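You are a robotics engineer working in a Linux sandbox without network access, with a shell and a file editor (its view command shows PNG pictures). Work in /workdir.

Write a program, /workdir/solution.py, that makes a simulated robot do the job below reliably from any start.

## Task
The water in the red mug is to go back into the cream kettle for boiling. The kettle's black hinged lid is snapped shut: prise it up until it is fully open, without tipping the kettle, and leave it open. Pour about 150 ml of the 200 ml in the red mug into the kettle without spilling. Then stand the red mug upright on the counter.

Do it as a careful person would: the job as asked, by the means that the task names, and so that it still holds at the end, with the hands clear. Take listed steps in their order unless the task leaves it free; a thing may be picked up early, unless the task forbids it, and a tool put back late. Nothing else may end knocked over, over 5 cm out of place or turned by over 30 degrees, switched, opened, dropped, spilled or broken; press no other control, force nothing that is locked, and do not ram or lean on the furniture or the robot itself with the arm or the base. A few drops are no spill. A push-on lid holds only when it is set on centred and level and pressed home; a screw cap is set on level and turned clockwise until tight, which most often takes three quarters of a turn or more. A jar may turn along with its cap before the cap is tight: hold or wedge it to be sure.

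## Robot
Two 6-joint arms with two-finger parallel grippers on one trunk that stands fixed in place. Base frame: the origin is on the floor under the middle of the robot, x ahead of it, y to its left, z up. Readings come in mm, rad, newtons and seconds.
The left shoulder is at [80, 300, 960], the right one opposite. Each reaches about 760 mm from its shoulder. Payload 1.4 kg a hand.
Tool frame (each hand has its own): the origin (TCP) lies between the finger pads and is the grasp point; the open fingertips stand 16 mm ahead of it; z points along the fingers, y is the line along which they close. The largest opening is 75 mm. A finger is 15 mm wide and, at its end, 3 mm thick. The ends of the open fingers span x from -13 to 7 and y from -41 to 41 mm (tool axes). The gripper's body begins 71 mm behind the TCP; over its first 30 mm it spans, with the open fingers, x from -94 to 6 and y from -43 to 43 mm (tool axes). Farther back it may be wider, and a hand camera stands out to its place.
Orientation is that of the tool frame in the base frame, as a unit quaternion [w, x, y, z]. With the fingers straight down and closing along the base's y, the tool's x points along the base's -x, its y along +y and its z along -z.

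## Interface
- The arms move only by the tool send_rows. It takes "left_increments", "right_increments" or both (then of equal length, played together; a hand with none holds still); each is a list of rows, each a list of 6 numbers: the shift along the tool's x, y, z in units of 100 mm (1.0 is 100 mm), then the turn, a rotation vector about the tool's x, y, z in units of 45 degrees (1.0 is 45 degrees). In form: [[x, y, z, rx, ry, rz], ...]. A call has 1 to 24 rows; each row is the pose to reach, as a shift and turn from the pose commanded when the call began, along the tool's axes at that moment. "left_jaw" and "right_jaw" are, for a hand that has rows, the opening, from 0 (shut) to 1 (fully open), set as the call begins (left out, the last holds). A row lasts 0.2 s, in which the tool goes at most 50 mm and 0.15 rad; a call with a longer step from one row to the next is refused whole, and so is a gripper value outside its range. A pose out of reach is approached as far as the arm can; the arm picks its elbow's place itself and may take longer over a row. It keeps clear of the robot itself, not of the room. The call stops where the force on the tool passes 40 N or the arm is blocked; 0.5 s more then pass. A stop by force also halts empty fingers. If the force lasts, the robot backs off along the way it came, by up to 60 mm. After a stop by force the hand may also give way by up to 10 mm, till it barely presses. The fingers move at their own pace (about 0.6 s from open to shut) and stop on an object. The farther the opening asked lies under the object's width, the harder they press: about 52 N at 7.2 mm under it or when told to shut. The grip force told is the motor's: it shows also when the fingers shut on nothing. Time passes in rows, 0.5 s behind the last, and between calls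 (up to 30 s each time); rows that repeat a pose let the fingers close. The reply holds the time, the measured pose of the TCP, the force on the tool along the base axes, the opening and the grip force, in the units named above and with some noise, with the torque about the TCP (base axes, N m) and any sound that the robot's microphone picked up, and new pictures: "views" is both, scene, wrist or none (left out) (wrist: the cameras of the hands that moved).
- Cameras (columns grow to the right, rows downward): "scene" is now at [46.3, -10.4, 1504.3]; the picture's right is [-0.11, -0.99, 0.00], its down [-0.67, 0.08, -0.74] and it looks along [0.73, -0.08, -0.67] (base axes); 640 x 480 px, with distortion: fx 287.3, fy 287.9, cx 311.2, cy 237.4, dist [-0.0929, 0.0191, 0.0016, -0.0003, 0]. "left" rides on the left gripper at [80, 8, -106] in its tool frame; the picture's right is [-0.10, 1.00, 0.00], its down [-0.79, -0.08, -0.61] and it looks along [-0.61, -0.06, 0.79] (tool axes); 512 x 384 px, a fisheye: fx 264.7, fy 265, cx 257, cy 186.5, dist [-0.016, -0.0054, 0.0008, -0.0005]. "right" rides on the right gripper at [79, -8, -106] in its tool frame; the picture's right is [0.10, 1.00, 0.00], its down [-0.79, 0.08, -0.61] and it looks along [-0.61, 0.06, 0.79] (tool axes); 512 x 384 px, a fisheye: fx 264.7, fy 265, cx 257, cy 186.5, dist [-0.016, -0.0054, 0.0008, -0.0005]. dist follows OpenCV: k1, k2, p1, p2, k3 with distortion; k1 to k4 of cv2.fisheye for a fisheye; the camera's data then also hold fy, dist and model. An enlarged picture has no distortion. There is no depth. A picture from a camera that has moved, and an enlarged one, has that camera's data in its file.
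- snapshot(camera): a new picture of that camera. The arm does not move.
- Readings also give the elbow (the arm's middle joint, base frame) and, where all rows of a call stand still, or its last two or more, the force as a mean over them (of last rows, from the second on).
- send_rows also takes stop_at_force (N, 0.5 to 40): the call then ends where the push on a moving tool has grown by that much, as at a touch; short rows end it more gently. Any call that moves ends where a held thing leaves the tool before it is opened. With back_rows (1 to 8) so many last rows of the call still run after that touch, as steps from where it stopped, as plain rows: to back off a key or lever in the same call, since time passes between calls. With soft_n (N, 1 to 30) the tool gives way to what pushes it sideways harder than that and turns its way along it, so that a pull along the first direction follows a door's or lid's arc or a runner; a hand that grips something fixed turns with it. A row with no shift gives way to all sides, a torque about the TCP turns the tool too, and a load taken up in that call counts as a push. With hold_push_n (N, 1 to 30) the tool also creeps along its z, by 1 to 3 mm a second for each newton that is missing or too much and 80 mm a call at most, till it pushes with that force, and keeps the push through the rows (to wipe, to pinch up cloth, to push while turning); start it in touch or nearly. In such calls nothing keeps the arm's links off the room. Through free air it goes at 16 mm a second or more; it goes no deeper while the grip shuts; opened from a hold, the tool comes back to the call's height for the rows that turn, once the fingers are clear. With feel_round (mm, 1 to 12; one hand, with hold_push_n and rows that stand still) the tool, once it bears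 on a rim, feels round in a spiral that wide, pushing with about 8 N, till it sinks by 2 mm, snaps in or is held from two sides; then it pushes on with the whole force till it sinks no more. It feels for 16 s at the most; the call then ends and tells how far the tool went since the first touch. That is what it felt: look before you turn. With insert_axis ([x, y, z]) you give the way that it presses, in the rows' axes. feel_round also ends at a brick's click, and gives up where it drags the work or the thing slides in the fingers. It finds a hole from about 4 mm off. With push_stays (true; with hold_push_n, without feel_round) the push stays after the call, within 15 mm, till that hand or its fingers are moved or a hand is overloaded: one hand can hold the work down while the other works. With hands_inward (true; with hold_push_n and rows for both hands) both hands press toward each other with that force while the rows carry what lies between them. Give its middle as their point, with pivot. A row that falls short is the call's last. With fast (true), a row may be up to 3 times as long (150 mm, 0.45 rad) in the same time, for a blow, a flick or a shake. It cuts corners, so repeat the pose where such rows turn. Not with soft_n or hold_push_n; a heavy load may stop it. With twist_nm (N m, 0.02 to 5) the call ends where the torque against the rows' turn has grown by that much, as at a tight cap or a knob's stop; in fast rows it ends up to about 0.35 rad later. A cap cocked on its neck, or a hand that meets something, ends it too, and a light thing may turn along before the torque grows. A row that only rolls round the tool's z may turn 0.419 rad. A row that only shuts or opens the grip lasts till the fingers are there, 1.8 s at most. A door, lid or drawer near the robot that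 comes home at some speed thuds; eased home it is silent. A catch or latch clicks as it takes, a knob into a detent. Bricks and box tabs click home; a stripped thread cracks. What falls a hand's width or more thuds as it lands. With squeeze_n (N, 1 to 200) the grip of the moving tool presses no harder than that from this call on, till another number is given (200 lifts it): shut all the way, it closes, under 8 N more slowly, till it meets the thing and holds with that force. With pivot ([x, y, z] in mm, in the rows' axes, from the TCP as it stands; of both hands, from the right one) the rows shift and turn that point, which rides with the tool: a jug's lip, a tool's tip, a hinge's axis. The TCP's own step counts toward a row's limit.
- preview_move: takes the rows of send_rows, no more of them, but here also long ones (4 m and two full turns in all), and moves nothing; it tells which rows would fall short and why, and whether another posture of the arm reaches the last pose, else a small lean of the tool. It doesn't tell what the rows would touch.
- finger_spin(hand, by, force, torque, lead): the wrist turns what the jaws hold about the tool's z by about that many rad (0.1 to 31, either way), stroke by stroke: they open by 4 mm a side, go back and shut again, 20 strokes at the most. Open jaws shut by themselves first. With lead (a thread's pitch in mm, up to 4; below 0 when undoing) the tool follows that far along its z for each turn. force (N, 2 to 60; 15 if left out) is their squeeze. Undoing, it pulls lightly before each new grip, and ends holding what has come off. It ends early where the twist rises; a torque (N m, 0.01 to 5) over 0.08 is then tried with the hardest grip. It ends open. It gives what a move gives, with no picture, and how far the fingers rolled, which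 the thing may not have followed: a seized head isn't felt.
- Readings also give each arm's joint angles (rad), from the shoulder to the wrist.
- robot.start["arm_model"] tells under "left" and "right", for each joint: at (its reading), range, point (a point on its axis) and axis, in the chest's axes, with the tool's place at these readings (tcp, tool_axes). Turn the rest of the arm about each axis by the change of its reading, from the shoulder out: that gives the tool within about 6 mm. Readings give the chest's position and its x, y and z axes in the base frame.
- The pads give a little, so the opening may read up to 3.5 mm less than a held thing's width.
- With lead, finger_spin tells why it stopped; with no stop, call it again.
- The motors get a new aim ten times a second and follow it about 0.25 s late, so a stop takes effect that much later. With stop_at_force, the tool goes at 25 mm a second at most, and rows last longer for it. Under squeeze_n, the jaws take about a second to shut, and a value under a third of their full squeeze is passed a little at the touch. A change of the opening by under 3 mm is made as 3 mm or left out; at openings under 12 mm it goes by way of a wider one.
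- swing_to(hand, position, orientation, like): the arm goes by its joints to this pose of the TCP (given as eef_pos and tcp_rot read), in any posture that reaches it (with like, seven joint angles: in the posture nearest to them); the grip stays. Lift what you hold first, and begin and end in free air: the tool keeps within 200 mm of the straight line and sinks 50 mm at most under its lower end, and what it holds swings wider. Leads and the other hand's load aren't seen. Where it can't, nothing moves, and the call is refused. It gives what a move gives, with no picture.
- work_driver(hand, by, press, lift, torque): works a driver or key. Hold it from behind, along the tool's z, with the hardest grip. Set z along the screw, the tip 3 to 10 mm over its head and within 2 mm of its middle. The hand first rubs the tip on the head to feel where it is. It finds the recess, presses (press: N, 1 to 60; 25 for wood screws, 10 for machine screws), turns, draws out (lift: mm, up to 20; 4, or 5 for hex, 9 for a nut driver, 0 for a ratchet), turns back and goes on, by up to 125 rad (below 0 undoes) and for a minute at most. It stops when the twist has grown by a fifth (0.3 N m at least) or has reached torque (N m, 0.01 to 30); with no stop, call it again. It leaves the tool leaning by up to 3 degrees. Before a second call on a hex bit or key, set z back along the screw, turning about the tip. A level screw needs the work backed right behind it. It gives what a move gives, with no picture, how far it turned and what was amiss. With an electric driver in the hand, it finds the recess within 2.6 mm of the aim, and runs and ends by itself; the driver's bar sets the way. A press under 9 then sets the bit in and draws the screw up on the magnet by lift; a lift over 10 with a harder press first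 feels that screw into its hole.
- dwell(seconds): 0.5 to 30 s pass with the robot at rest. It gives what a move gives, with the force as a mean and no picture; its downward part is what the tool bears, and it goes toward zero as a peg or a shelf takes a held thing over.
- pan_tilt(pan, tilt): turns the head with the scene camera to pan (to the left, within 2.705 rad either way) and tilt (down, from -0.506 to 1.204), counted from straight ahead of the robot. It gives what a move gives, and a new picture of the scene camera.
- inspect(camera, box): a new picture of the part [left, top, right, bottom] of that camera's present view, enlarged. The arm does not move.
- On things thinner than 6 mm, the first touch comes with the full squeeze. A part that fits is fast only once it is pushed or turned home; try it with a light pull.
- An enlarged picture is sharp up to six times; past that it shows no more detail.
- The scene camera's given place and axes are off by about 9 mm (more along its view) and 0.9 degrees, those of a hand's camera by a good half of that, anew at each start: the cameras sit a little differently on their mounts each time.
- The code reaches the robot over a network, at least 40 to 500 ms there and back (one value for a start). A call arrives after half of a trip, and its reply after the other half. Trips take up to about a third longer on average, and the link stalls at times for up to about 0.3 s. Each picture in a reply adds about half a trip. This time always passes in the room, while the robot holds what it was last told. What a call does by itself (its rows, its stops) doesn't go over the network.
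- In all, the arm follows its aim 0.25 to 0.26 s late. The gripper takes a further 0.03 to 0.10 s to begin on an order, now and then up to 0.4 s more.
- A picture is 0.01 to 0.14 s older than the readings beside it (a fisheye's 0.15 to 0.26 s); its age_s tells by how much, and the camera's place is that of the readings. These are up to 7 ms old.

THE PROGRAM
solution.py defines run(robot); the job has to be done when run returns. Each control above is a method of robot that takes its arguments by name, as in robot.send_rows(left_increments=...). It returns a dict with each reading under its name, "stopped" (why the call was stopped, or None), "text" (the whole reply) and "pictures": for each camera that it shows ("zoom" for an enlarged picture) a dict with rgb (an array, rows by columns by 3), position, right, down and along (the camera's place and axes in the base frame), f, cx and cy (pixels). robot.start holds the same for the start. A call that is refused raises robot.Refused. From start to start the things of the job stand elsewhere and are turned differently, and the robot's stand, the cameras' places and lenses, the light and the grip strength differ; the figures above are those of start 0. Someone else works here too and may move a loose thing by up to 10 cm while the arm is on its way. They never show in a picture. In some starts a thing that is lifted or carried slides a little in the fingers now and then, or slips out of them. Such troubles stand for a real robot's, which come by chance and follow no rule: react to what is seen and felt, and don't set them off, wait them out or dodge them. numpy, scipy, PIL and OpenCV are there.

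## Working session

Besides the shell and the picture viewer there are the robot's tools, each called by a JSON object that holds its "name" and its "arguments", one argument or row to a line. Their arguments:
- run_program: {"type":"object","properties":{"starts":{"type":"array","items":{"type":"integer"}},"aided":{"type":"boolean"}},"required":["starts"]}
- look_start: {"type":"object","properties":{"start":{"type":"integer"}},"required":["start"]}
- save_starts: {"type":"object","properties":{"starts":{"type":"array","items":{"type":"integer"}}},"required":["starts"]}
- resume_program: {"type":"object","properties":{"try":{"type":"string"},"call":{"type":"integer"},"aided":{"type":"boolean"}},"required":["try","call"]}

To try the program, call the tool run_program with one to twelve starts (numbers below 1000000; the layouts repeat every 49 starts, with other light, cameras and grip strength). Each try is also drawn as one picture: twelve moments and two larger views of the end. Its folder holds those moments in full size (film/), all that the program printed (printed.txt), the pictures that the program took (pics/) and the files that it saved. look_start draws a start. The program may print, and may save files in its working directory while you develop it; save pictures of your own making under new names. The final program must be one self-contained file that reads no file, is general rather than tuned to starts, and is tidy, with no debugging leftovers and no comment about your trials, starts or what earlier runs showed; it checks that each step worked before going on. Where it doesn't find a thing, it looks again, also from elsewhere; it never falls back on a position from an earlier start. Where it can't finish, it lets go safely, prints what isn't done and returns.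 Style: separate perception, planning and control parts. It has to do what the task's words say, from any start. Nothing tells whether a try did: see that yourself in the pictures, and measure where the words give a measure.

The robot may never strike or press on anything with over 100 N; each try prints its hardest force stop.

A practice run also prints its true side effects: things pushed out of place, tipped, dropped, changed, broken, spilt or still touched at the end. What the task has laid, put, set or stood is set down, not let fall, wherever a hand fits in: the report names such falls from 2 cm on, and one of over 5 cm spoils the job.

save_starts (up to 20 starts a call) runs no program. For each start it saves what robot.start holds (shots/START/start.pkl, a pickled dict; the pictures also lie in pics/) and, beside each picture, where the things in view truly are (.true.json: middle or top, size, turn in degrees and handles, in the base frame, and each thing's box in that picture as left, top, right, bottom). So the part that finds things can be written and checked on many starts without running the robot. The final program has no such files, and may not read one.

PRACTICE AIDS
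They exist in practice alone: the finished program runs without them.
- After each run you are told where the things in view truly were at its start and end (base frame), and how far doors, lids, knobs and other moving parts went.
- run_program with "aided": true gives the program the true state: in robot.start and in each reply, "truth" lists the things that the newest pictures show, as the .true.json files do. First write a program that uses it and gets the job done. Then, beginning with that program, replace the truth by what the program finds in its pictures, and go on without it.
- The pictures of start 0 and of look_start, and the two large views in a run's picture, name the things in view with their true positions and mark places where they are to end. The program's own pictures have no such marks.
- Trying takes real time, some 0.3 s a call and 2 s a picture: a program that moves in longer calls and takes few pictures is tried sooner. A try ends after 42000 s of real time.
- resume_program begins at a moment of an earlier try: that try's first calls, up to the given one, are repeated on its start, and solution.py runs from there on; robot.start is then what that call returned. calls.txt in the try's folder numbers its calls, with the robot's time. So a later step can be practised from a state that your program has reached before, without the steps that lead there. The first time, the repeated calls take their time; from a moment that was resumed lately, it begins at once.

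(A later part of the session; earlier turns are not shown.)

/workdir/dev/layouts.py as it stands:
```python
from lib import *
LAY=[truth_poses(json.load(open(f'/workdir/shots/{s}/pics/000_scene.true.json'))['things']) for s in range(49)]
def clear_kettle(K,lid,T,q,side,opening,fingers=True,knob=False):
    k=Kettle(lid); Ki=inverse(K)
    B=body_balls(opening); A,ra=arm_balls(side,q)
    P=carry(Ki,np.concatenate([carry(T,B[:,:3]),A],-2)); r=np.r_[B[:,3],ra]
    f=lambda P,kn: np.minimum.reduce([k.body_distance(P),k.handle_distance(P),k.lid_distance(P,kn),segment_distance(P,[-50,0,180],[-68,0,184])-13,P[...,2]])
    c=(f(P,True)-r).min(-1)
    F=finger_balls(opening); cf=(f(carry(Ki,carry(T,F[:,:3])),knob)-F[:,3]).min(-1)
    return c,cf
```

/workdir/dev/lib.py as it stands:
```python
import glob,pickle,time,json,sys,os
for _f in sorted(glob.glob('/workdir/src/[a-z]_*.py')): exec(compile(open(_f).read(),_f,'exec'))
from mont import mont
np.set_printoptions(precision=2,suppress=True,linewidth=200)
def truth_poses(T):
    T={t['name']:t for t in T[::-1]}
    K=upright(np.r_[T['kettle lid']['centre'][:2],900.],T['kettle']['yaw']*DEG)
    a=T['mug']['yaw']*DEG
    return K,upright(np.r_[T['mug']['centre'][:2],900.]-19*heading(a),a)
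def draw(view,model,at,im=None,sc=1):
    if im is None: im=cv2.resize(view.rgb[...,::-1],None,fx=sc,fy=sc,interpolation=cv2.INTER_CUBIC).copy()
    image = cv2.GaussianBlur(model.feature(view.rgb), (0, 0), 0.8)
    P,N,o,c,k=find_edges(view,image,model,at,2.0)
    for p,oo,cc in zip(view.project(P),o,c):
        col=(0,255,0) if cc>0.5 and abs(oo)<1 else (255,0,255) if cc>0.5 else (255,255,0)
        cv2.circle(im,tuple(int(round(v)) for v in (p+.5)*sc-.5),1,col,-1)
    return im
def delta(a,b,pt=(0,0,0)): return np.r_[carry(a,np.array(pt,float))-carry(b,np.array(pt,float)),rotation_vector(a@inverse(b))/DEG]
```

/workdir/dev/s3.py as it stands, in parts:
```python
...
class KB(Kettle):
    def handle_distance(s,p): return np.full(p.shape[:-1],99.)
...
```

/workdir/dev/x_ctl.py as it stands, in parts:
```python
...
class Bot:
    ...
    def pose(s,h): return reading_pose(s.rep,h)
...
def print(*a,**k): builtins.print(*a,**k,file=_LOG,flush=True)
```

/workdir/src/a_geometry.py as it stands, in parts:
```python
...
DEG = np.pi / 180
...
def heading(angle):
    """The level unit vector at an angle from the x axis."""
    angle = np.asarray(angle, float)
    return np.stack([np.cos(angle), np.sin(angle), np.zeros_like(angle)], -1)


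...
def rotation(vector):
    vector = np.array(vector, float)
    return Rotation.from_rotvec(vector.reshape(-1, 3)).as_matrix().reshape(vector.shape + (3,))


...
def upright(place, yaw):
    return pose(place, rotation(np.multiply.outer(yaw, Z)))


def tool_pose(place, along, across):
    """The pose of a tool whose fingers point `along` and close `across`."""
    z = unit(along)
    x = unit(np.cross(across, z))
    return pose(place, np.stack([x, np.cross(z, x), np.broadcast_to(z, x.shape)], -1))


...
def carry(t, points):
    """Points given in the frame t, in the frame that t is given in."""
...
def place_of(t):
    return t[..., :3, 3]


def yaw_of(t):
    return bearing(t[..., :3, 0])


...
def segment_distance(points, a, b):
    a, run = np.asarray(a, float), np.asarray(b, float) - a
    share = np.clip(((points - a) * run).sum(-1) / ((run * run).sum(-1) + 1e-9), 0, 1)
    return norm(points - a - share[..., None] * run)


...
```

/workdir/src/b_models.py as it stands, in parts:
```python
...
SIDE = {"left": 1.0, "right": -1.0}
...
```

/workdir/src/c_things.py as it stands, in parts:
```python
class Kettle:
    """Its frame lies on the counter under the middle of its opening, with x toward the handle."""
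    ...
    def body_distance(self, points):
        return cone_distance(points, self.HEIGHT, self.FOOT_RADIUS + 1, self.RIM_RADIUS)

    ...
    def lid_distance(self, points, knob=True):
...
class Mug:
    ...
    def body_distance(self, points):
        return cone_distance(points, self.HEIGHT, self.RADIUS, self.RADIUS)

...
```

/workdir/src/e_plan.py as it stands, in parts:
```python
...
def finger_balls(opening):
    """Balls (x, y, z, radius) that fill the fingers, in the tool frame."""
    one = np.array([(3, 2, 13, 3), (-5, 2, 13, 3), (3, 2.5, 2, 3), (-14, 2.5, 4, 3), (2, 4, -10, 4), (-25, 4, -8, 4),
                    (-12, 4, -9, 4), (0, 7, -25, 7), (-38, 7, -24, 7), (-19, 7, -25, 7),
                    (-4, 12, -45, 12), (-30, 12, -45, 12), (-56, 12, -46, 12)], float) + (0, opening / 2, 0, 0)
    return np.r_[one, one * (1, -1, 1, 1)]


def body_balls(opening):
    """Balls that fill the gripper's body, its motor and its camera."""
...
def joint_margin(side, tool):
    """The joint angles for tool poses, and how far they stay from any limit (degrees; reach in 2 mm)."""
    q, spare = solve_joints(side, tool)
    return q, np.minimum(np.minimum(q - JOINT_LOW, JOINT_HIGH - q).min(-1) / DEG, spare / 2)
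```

```bash
cd /workdir; cat > dev/s4.py <<'E'
from layouts import *
def grid(*a): return [x.ravel() for x in np.meshgrid(*a,indexing='ij')]
def side_pose(place,az,pit): return tool_pose(place,heading(az)*np.cos(pit)[:,None]-np.sin(pit)[:,None]*Z,heading(az+np.pi/2))
def mug_at(tilt,head,aim,lift):
    """pose of pour frame: origin foot, x toward lip"""
    d=40.; h=np.interp(tilt,[0,30*DEG,46*DEG,75*DEG],[115,75,52,28])+lift
    lip=np.stack([aim+0*h,0*h,196+h],-1)-np.interp(tilt,[0,46*DEG,75*DEG],[30,18,12])*heading(head)
    return upright(lip,head)@pose((0,0,0),rotation(tilt*Y))@pose((-38,0,-95))
ring=np.concatenate([np.c_[heading(np.arange(12)*30*DEG)[:,:2]*37,np.full(12,z)] for z in (3,33,63,92)])
head,aim,lift,dl,sg,pit=grid(np.arange(0,360,15)*DEG,(-12.,),(0.,20,45),np.arange(90,271,22.5)*DEG,(1,-1),np.array([20,30,45])*DEG)
G=side_pose(37.3*heading(dl)+82*Z,dl+sg*np.pi/2,pit)@pose((0,0,0))
k=Kettle(82*DEG); cl=np.full(len(head),99.); TT=[]
for t in np.array([0,30,46,60,78])*DEG:
    Mp=mug_at(t,head,aim,lift); T=Mp@G; TT.append(T)
    B=np.r_[body_balls(5),finger_balls(5)]; P=np.concatenate([carry(T,B[:,:3]),carry(Mp,ring)],-2); r=np.r_[B[:,3],np.full(48,3)]
    d=np.minimum.reduce([k.body_distance(P),k.handle_distance(P),k.lid_distance(P),segment_distance(P,[-50,0,180],[-68,0,184])-13])
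    cl=np.minimum(cl,(d-r).min(-1))
print((cl>12).sum(),len(cl))
paz,ppit=grid(np.arange(0,360,10)*DEG,np.array([20,30,45])*DEG)
for s,(K,M) in enumerate(LAY):
    out=[]
    for side in SIDE:
        m=np.min([joint_margin(side,K@T)[1] for T in TT],0); sc=np.minimum(m,cl-6)
        pk={}
        for g in (1,-1):
            T=side_pose(place_of(M)+37.3*heading(paz-g*np.pi/2)+82*Z,paz,ppit); mm=np.minimum(joint_margin(side,T)[1],joint_margin(side,pose((0,0,60))@T)[1])
            for p in np.unique(ppit): pk[g,p]=mm[ppit==p].max()
        pick=np.array([pk[g,p] for g,p in zip(sg,pit)])
        both=np.minimum(sc,pick); i=np.argmax(np.minimum(both,8)-lift/10)
        out.append(f'{side} pour {sc[lift==0].max():3.0f} {sc[lift==20].max():3.0f} {sc.max():3.0f} pick {pick.max():3.0f} | {both[i]:3.0f} l{lift[i]:2.0f} d{dl[i]/DEG*sg[i]%360:3.0f}')
    print(s,place_of(K)[:2].astype(int),round(yaw_of(K)/DEG),place_of(M)[:2].astype(int),*out,sep='\t')
E
time dev/r s4
```

```text
578 3888
0	[580 157]	127	[569 -74]	left pour -15  -7  -4 pick  35 |  -4 l45 d180	right pour -27 -34 -27 pick  67 | -27 l 0 d180
1	[446  49]	115	[ 430 -187]	left pour  -9  -5   9 pick  43 |   9 l45 d202	right pour   7   8   8 pick  52 |   7 l 0 d158
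2	[541 171]	120	[ 599 -121]	left pour -14  -3  -1 pick  11 |  -3 l20 d202	right pour -19 -25 -19 pick  62 | -19 l 0 d180
3	[464 148]	88	[ 426 -179]	left pour   3   5  15 pick  47 |  14 l45 d202	right pour   7   2   7 pick  52 |   7 l 0 d180
4	[541 279]	-78	[439  20]	left pour   7  11  14 pick  64 |   7 l 0 d158	right pour -56 -62 -56 pick  65 | -56 l 0 d180
5	[401 175]	-89	[ 451 -164]	left pour   7  17  33 pick  45 |   7 l 0 d180	right pour -16 -14  -7 pick  54 |  -7 l45 d180
6	[498 212]	-87	[ 499 -123]	left pour   7  15  17 pick  44 |   7 l 0 d180	right pour -24 -30 -24 pick  63 | -24 l 0 d180
7	[551 188]	-2	[ 674 -144]	left pour   7  15  22 pick -23 | -23 l 0 d180	right pour -24 -31 -24 pick  34 | -24 l 0 d180
8	[544 208]	121	[475 -91]	left pour  -9  -3   1 pick  61 |   1 l45 d202	right pour -30 -36 -30 pick  63 | -30 l 0 d180
9	[545 -31]	77	[ 586 -246]	left pour -14 -14  -7 pick -23 | -23 l 0 d158	right pour   7  14  14 pick  65 |   7 l 0 d158
10	[516 146]	-56	[ 470 -147]	left pour   7  17  28 pick  45 |   7 l 0 d202	right pour -15 -16 -15 pick  59 | -15 l 0 d180
11	[542 172]	100	[ 539 -127]	left pour  -5  -2   0 pick  30 |   0 l45 d180	right pour -18 -25 -18 pick  66 | -18 l 0 d180
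12	[493  74]	55	[ 409 -218]	left pour   7   6   8 pick  37 |   7 l 0 d158	right pour   7  12  12 pick  51 |   7 l 0 d158
13	[565  78]	103	[ 553 -299]	left pour -15 -10  -2 pick -32 | -32 l 0 d135	right pour -11 -12 -11 pick  65 | -11 l 0 d180
14	[576  90]	54	[ 634 -254]	left pour   3  -1   3 pick -42 | -42 l 0 d112	right pour  -6 -12  -6 pick  59 |  -6 l 0 d180
15	[535 145]	7	[ 564 -139]	left pour   7  15  23 pick  18 |   7 l 0 d158	right pour  -9 -15  -9 pick  66 |  -9 l 0 d180
16	[581  45]	95	[ 597 -162]	left pour -15 -14  -7 pick  -0 |  -7 l45 d180	right pour  -8  -9  -8 pick  67 |  -8 l 0 d158
17	[544 193]	83	[ 531 -101]	left pour   3   3   5 pick  40 |   3 l 0 d158	right pour -24 -30 -24 pick  65 | -24 l 0 d180
18	[525 163]	-173	[ 568 -150]	left pour -14  -6  -1 pick  13 |  -1 l45 d202	right pour -21 -25 -21 pick  66 | -21 l 0 d180
19	[598 156]	134	[ 692 -190]	left pour -16 -10  -4 pick -43 | -43 l 0 d112	right pour -34 -40 -34 pick  30 | -34 l 0 d180
20	[581  94]	143	[ 559 -199]	left pour -19 -12  -4 pick   1 |  -4 l45 d180	right pour -17 -20 -17 pick  66 | -17 l 0 d180
21	[547 150]	80	[ 535 -108]	left pour   2   1   4 pick  37 |   2 l 0 d158	right pour -13 -20 -13 pick  65 | -13 l 0 d180
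22	[556 123]	90	[ 558 -120]	left pour  -5  -2   0 pick  26 |   0 l45 d180	right pour -11 -16 -11 pick  65 | -11 l 0 d180
23	[597 210]	178	[ 699 -152]	left pour -21  -9  -4 pick -35 | -35 l 0 d112	right pour -51 -56 -51 pick  24 | -51 l 0 d180
24	[569 244]	-175	[450 -13]	left pour -16  -6  -4 pick  66 |  -6 l20 d202	right pour -53 -59 -53 pick  66 | -53 l 0 d180
25	[609 172]	-101	[ 525 -167]	left pour  -5  -6   1 pick  22 |   1 l45 d180	right pour -45 -51 -45 pick  66 | -45 l 0 d180
26	[499 187]	-96	[ 437 -109]	left pour   7  13  16 pick  67 |   7 l 0 d158	right pour -21 -24 -21 pick  56 | -21 l 0 d180
27	[551  63]	101	[ 424 -194]	left pour -15  -8  -2 pick  43 |  -2 l45 d180	right pour  -5  -6  -5 pick  52 |  -5 l 0 d158
28	[464 196]	-77	[ 583 -153]	left pour   7  17  28 pick   7 |   7 l 0 d180	right pour -16 -18 -16 pick  67 | -16 l 0 d180
29	[531 119]	-149	[384 -92]	left pour  -9  -3  -2 pick  66 |  -3 l20 d202	right pour -25 -22 -22 pick  52 | -22 l20 d180
30	[564 144]	98	[ 591 -146]	left pour  -5  -3   0 pick   6 |   0 l45 d180	right pour -17 -23 -17 pick  67 | -17 l 0 d180
31	[536 295]	-132	[510 -54]	left pour -11  -3   5 pick  60 |   5 l45 d202	right pour -61 -67 -61 pick  65 | -61 l 0 d180
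32	[559 178]	69	[ 636 -159]	left pour   3   6   8 pick -13 | -13 l 0 d180	right pour -23 -29 -23 pick  51 | -23 l 0 d180
33	[526 219]	-128	[ 438 -139]	left pour  -5  -2   7 pick  57 |   7 l45 d202	right pour -35 -41 -35 pick  54 | -35 l 0 d180
34	[589 116]	-79	[ 486 -122]	left pour   7   6   7 pick  49 |   7 l 0 d158	right pour -24 -28 -24 pick  63 | -24 l 0 d180
35	[554 135]	82	[ 644 -178]	left pour  -2  -2   4 pick -22 | -22 l 0 d202	right pour -11 -18 -11 pick  50 | -11 l 0 d180
36	[512  57]	19	[ 567 -181]	left pour   7  15  17 pick   4 |   4 l 0 d180	right pour   7  11  11 pick  64 |   7 l 0 d180
37	[566 143]	33	[ 567 -202]	left pour   7  15  15 pick  -3 |  -3 l 0 d158	right pour -16 -22 -16 pick  63 | -16 l 0 d180
38	[507 163]	-73	[ 512 -257]	left pour   7  16  22 pick  -4 |  -4 l 0 d158	right pour -16 -19 -16 pick  60 | -16 l 0 d180
39	[597 110]	-48	[ 689 -205]	left pour   7  12  12 pick -46 | -46 l 0 d158	right pour -21 -27 -21 pick  33 | -21 l 0 d180
40	[539 282]	102	[429  32]	left pour   3   1   6 pick  61 |   3 l 0 d158	right pour -50 -56 -50 pick  65 | -50 l 0 d180
41	[562 184]	-162	[ 647 -135]	left pour -14  -5  -4 pick -10 | -11 l20 d202	right pour -34 -40 -34 pick  44 | -34 l 0 d180
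42	[505 152]	56	[ 617 -204]	left pour   7  15  17 pick -20 | -20 l 0 d180	right pour  -1  -8  -1 pick  63 |  -1 l 0 d180
43	[519 122]	135	[ 489 -188]	left pour -14  -6  -3 pick  26 |  -3 l45 d202	right pour -14 -13 -13 pick  58 | -14 l 0 d158
44	[569 167]	2	[ 657 -187]	left pour   7  15  15 pick -29 | -29 l 0 d180	right pour -24 -30 -24 pick  45 | -24 l 0 d180
45	[538 119]	-89	[ 575 -212]	left pour   7   9  12 pick  -8 |  -8 l 0 d135	right pour -16 -17 -16 pick  63 | -16 l 0 d180
46	[581  12]	68	[ 568 -287]	left pour -14 -13  -8 pick -32 | -32 l 0 d112	right pour   7   0   7 pick  66 |   7 l 0 d180
47	[604 123]	90	[479 -80]	left pour -14 -13  -3 pick  63 |  -3 l45 d180	right pour -24 -31 -24 pick  63 | -24 l 0 d180
48	[541 193]	-153	[612 -74]	left pour -14  -5  -2 pick  19 |  -2 l45 d180	right pour -33 -37 -33 pick  50 | -33 l 0 d180
real	0m3.213s
user	0m2.775s
sys	0m0.202s
```

```bash
cd /workdir; ls; ls dev src; wc -l src/*.py dev/*.py; cat src/a_geometry.py src/b_models.py
```

```text
dev
out
pics
runs
shots
solution.py
src
start0
dev:
base.py
camerr.pkl
e1.py
e2.py
e3.py
e4.py
fingers.py
jm.py
jm2.py
layouts.py
lib.py
mk.sh
mont.py
mot0.py
r
s1.py
s2.py
s3.py
s4.py
shape.py
shape2.py
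summ.py
t1.py
t2.py
t3.py
t4.py
t5.py
t6.py
t7.py
x_ctl.py

src:
a_geometry.py
b_models.py
c_things.py
d_percept.py
e_plan.py
  147 src/a_geometry.py
  144 src/b_models.py
  158 src/c_things.py
  139 src/d_percept.py
   41 src/e_plan.py
   87 dev/base.py
   23 dev/e1.py
   32 dev/e2.py
   24 dev/e3.py
   19 dev/e4.py
   58 dev/fingers.py
   28 dev/jm.py
   20 dev/jm2.py
   10 dev/layouts.py
   18 dev/lib.py
   17 dev/mont.py
   37 dev/mot0.py
   15 dev/s1.py
   18 dev/s2.py
   33 dev/s3.py
   31 dev/s4.py
   51 dev/shape.py
   50 dev/shape2.py
    8 dev/summ.py
    8 dev/t1.py
   12 dev/t2.py
    6 dev/t3.py
   22 dev/t4.py
   11 dev/t5.py
   10 dev/t6.py
   10 dev/t7.py
   92 dev/x_ctl.py
 1379 total
"""Open the kettle's lid, pour 150 ml from the red mug into it and stand the mug on the counter.

Lengths are in mm and angles in rad. A pose is a 4 x 4 matrix in the robot's base frame.
The parts of the file are: geometry, models, perception, planning, control and the job.
"""
import cv2
import numpy as np
from scipy.spatial.transform import Rotation

# ======================================================================================
# Geometry
# ======================================================================================

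X, Y, Z = np.eye(3)
DEG = np.pi / 180


def norm(v):
    return np.linalg.norm(v, axis=-1)


def unit(v):
    v = np.asarray(v, float)
    return v / (norm(v)[..., None] + 1e-12)


def wrap(angle):
    return (angle + np.pi) % (2 * np.pi) - np.pi


def heading(angle):
    """The level unit vector at an angle from the x axis."""
    angle = np.asarray(angle, float)
    return np.stack([np.cos(angle), np.sin(angle), np.zeros_like(angle)], -1)


def bearing(v):
    return np.arctan2(v[..., 1], v[..., 0])


def rotation(vector):
    vector = np.array(vector, float)
    return Rotation.from_rotvec(vector.reshape(-1, 3)).as_matrix().reshape(vector.shape + (3,))


def rotation_vector(matrix):
    matrix = np.array(matrix[..., :3, :3], float)
    return Rotation.from_matrix(matrix.reshape(-1, 3, 3)).as_rotvec().reshape(matrix.shape[:-1])


def pose(place=(0, 0, 0), axes=np.eye(3)):
    place, axes = np.asarray(place, float), np.asarray(axes, float)
    out = np.zeros(np.broadcast_shapes(place.shape[:-1], axes.shape[:-2]) + (4, 4))
    out[..., :3, :3], out[..., :3, 3], out[..., 3, 3] = axes, place, 1
    return out


def upright(place, yaw):
    return pose(place, rotation(np.multiply.outer(yaw, Z)))


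def tool_pose(place, along, across):
    """The pose of a tool whose fingers point `along` and close `across`."""
    z = unit(along)
    x = unit(np.cross(across, z))
    return pose(place, np.stack([x, np.cross(z, x), np.broadcast_to(z, x.shape)], -1))


def turn_about(point, vector):
    axes = rotation(vector)
    return pose(point - (axes @ np.asarray(point, float)[..., None])[..., 0], axes)


def inverse(t):
    axes = np.swapaxes(t[..., :3, :3], -1, -2)
    return pose(-(axes @ t[..., :3, 3:])[..., 0], axes)


def carry(t, points):
    """Points given in the frame t, in the frame that t is given in."""
    points = np.asarray(points, float)
    if points.ndim == 1:
        return t[..., :3, :3] @ points + t[..., :3, 3]
    if t.ndim == 2:
        return points @ t[:3, :3].T + t[:3, 3]
    return points @ np.swapaxes(t[..., :3, :3], -1, -2) + t[..., None, :3, 3]


def place_of(t):
    return t[..., :3, 3]


def yaw_of(t):
    return bearing(t[..., :3, 0])


def tilt_of(t):
    return np.arccos(np.clip(t[..., 2, 2], -1, 1))


def gap(a, b):
    """How far apart two poses are: distance and angle."""
    trace = (a[..., :3, :3] * b[..., :3, :3]).sum((-1, -2))
    return norm(place_of(a) - place_of(b)), np.arccos(np.clip((trace - 1) / 2, -1, 1))


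def blend(a, b, shares):
    """Poses on the straight way from a to b."""
    shares = np.asarray(shares, float)[..., None]
    turn = rotation_vector(b[:3, :3] @ a[:3, :3].T)
    return pose(place_of(a) + shares * (place_of(b) - place_of(a)), rotation(shares * turn) @ a[:3, :3])


def resample(line, step):
    """Evenly spaced points on a polyline."""
    line = np.asarray(line, float)
    run = np.r_[0, np.cumsum(norm(np.diff(line, axis=0)))]
    at = np.linspace(0, run[-1], max(2, int(round(run[-1] / step)) + 1))
    return np.stack([np.interp(at, run, line[:, k]) for k in range(line.shape[1])], -1)


def segment_distance(points, a, b):
    a, run = np.asarray(a, float), np.asarray(b, float) - a
    share = np.clip(((points - a) * run).sum(-1) / ((run * run).sum(-1) + 1e-9), 0, 1)
    return norm(points - a - share[..., None] * run)


def polyline_distance(points, line):
    return np.min([segment_distance(points, a, b) for a, b in zip(line[:-1], line[1:])], axis=0)


def corner_distance(*excess):
    """Signed distance to a solid, from how far a point lies outside each of its square faces."""
    excess = np.stack(np.broadcast_arrays(*excess), -1)
    return norm(np.maximum(excess, 0)) + np.minimum(excess.max(-1), 0)


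def box_distance(points, low, high):
    low, high = np.asarray(low, float), np.asarray(high, float)
    excess = np.abs(points - (low + high) / 2) - (high - low) / 2
    return corner_distance(excess[..., 0], excess[..., 1], excess[..., 2])


def cone_distance(points, height, foot_radius, top_radius):
    z = points[..., 2]
    radius = foot_radius + (top_radius - foot_radius) * np.clip(z / height, 0, 1)
    return corner_distance(norm(points[..., :2]) - radius, np.abs(z - height / 2) - height / 2)


# ======================================================================================
# Models: the arm, the gripper and the things of the job
# ======================================================================================

SIDE = {"left": 1.0, "right": -1.0}
UPPER_ARM, FOREARM, FOREARM_SET, WRIST_LINK = 264.0, 245.0, 60.0, 74.0
TCP_FROM_WRIST = np.array([44.0, 0.0, 166.3])
# Joints, with the same signs for both arms: yaw, shoulder, elbow, wrist pitch, wrist side, roll.
JOINT_LOW = np.array([-2.5, -1.536, 0.035, -1.536, -1.536, -2.059])
JOINT_HIGH = np.array([2.5, 2.059, 3.054, 1.536, 1.536, 2.059])
FULL_OPENING = 75.0


def arm_root(side):
    return np.array([60.0, 300.0 * SIDE[side], 960.0])


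def joints_from_reading(side, angles):
    s = SIDE[side]
    return np.array([-s * angles[0], angles[1], angles[3], angles[4],
                     s * (angles[5] - np.pi / 2), -s * angles[6]])


def forward(side, q):
    """The tool's pose and the places of shoulder, elbow, wrist pitch joint and wrist."""
    q = np.asarray(q, float)
    out, across = heading(q[..., 0]), heading(q[..., 0] + np.pi / 2)

    def pitched(angle):
        return np.sin(angle)[..., None] * out + np.cos(angle)[..., None] * Z

    fore, link = q[..., 1] + q[..., 2], q[..., 1] + q[..., 2] + q[..., 3]
    shoulder = arm_root(side) + 20 * out
    elbow = shoulder + UPPER_ARM * pitched(q[..., 1])
    knuckle = elbow + FOREARM * pitched(fore) + FOREARM_SET * pitched(fore - np.pi / 2)
    wrist = knuckle + WRIST_LINK * pitched(link)
    x = pitched(link + np.pi / 2)
    z = np.cos(q[..., 4:5]) * pitched(link) + np.sin(q[..., 4:5]) * across
    y = np.cross(z, x)
    c, s = np.cos(q[..., 5:6]), np.sin(q[..., 5:6])
    axes = np.stack([c * x + s * y, c * y - s * x, z], -1)
    return pose(wrist + axes @ TCP_FROM_WRIST, axes), np.stack([shoulder, elbow, knuckle, wrist], -2)


def solve_joints(side, tool):
    """The joint angles for tool poses, and how much reach the arm has to spare there."""
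    axes = tool[..., :3, :3]
    wrist = place_of(tool) - axes @ TCP_FROM_WRIST - arm_root(side)
    yaw = bearing(wrist)
    out, across, z = heading(yaw), heading(yaw + np.pi / 2), axes[..., 2]
    sideways = np.arcsin(np.clip((z * across).sum(-1), -1, 1))
    link = wrap(np.arctan2((z * out).sum(-1), z[..., 2]) - np.pi / 2) + np.pi / 2
    far = norm(wrist[..., :2]) - 20 - WRIST_LINK * np.sin(link)
    high = wrist[..., 2] - WRIST_LINK * np.cos(link)
    fore, span = np.hypot(FOREARM, FOREARM_SET), np.hypot(far, high)
    bend = np.arccos(np.clip((span ** 2 - UPPER_ARM ** 2 - fore ** 2) / (2 * UPPER_ARM * fore), -1, 1))
    shoulder = np.arctan2(far, high) - np.arctan2(fore * np.sin(bend), UPPER_ARM + fore * np.cos(bend))
    elbow = bend + np.arctan2(FOREARM_SET, FOREARM)
    x = np.cos(link)[..., None] * out - np.sin(link)[..., None] * Z
    roll = np.arctan2((axes[..., 0] * np.cross(z, x)).sum(-1), (axes[..., 0] * x).sum(-1))
    q = np.stack([yaw, shoulder, elbow, link - shoulder - elbow, sideways, roll], -1)
    return q, UPPER_ARM + fore - span


def gripper_distance(points, opening):
    """Rough distance from points in the tool frame to the fingers and the gripper's body."""
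    x, y, z = points[..., 0], np.abs(points[..., 1]) - opening / 2, points[..., 2]
    thickness = np.interp(z, [-63, -40, -10, 16], [30, 24, 9, 3])
    finger = corner_distance(np.maximum(x - 7, (z - 24 - x) * 0.72), np.maximum(-y, y - thickness),
                             np.maximum(z - 16, -75 - z))
    reach = max(45.0, opening / 2 + 31)
    body = box_distance(points, (-96, -reach, -100), (8, reach, -60))
    return np.minimum(finger, body)


class Outline:
    """Collects the edges of a model as an eye sees them: points, and normals toward the bright side."""

    def __init__(self, eye):
        self.eye, self.parts = eye, []

    def add(self, points, normals, kind):
        self.parts.append((points, normals, np.full(len(points), kind)))

    def curve(self, points, toward, kind, radius=0.0):
        normals = unit(np.cross(np.gradient(points, axis=0), points - self.eye))
        normals *= np.sign((normals * toward).sum(-1))[:, None]
        self.add(points + radius * normals, normals, kind)

    def tube(self, line, radius, kind, wide=None):
        """Both flanks of a tube; with `wide`, of a strap that has that radius along y."""
        normals = unit(np.cross(np.gradient(line, axis=0), line - self.eye))
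        radii = np.array([radius, wide or radius, radius])
        offset = normals * radii ** 2 / norm(normals * radii)[:, None]
        self.add(line + offset, normals, kind)
        self.add(line - offset, -normals, kind)

    def flanks(self, heights, radii, kind, sign=1):
        """The two sides of a cone round the z axis."""
        slope = (radii[-1] - radii[0]) / (heights[-1] - heights[0])
        at_eye = radii[0] + slope * (self.eye[2] - heights[0])
        if abs(at_eye) < 0.98 * norm(self.eye[:2]):
            spread = np.arccos(at_eye / norm(self.eye[:2]))
            for out in heading(bearing(self.eye) + np.array([spread, -spread])):
                points = np.outer(radii, out) + np.outer(heights, Z)
                self.add(points, sign * np.tile(unit(out - slope * Z), (len(points), 1)), kind)

    def spheroid(self, middle, radius, half_height, count, kind):
        radii = np.array([radius, radius, half_height])
        eye = (self.eye - middle) / radii
        axis, share = unit(eye), 1 / norm(eye)
        first = unit(np.cross(axis, Z + 1e-3 * X))
        around = heading(np.linspace(0, 2 * np.pi, count, endpoint=False))
        on_ball = share * axis + np.sqrt(1 - share ** 2) * (around[:, :1] * first + around[:, 1:2] * np.cross(axis, first))
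        self.add(middle + on_ball * radii, unit(on_ball / radii), kind)

    def keep(self, test):
        """Keeps of the part added last the points that pass a test."""
        chosen = test(self.parts[-1][0])
        self.parts[-1] = tuple(column[chosen] for column in self.parts[-1])

    def ring(self, radius, height, angles, kind, toward, tube=0.0):
        out = heading(angles)
        self.curve(radius * out + height * Z, toward[0] * out + toward[1] * Z, kind, tube)

    def arc_facing_eye(self, half, count, turned=0.0):
        return bearing(self.eye) + turned + np.linspace(-half, half, count)

    def result(self):
        return [np.concatenate(column) for column in zip(*self.parts)]


def hidden(eye, points, distance, depth, skin):
    """Which points a solid hides, within `depth` in front of them."""
    steps = np.arange(3.0, depth, 4.0)
    rays = points[:, None] + unit(eye - points)[:, None] * steps[:, None]
    return distance(rays).min(-1) < skin


def strip_y(line, step):
    """A polyline of (x, z) in a thing's plane of symmetry, as evenly spaced points."""
    return np.insert(resample(line, step), 1, 0, axis=1)
```

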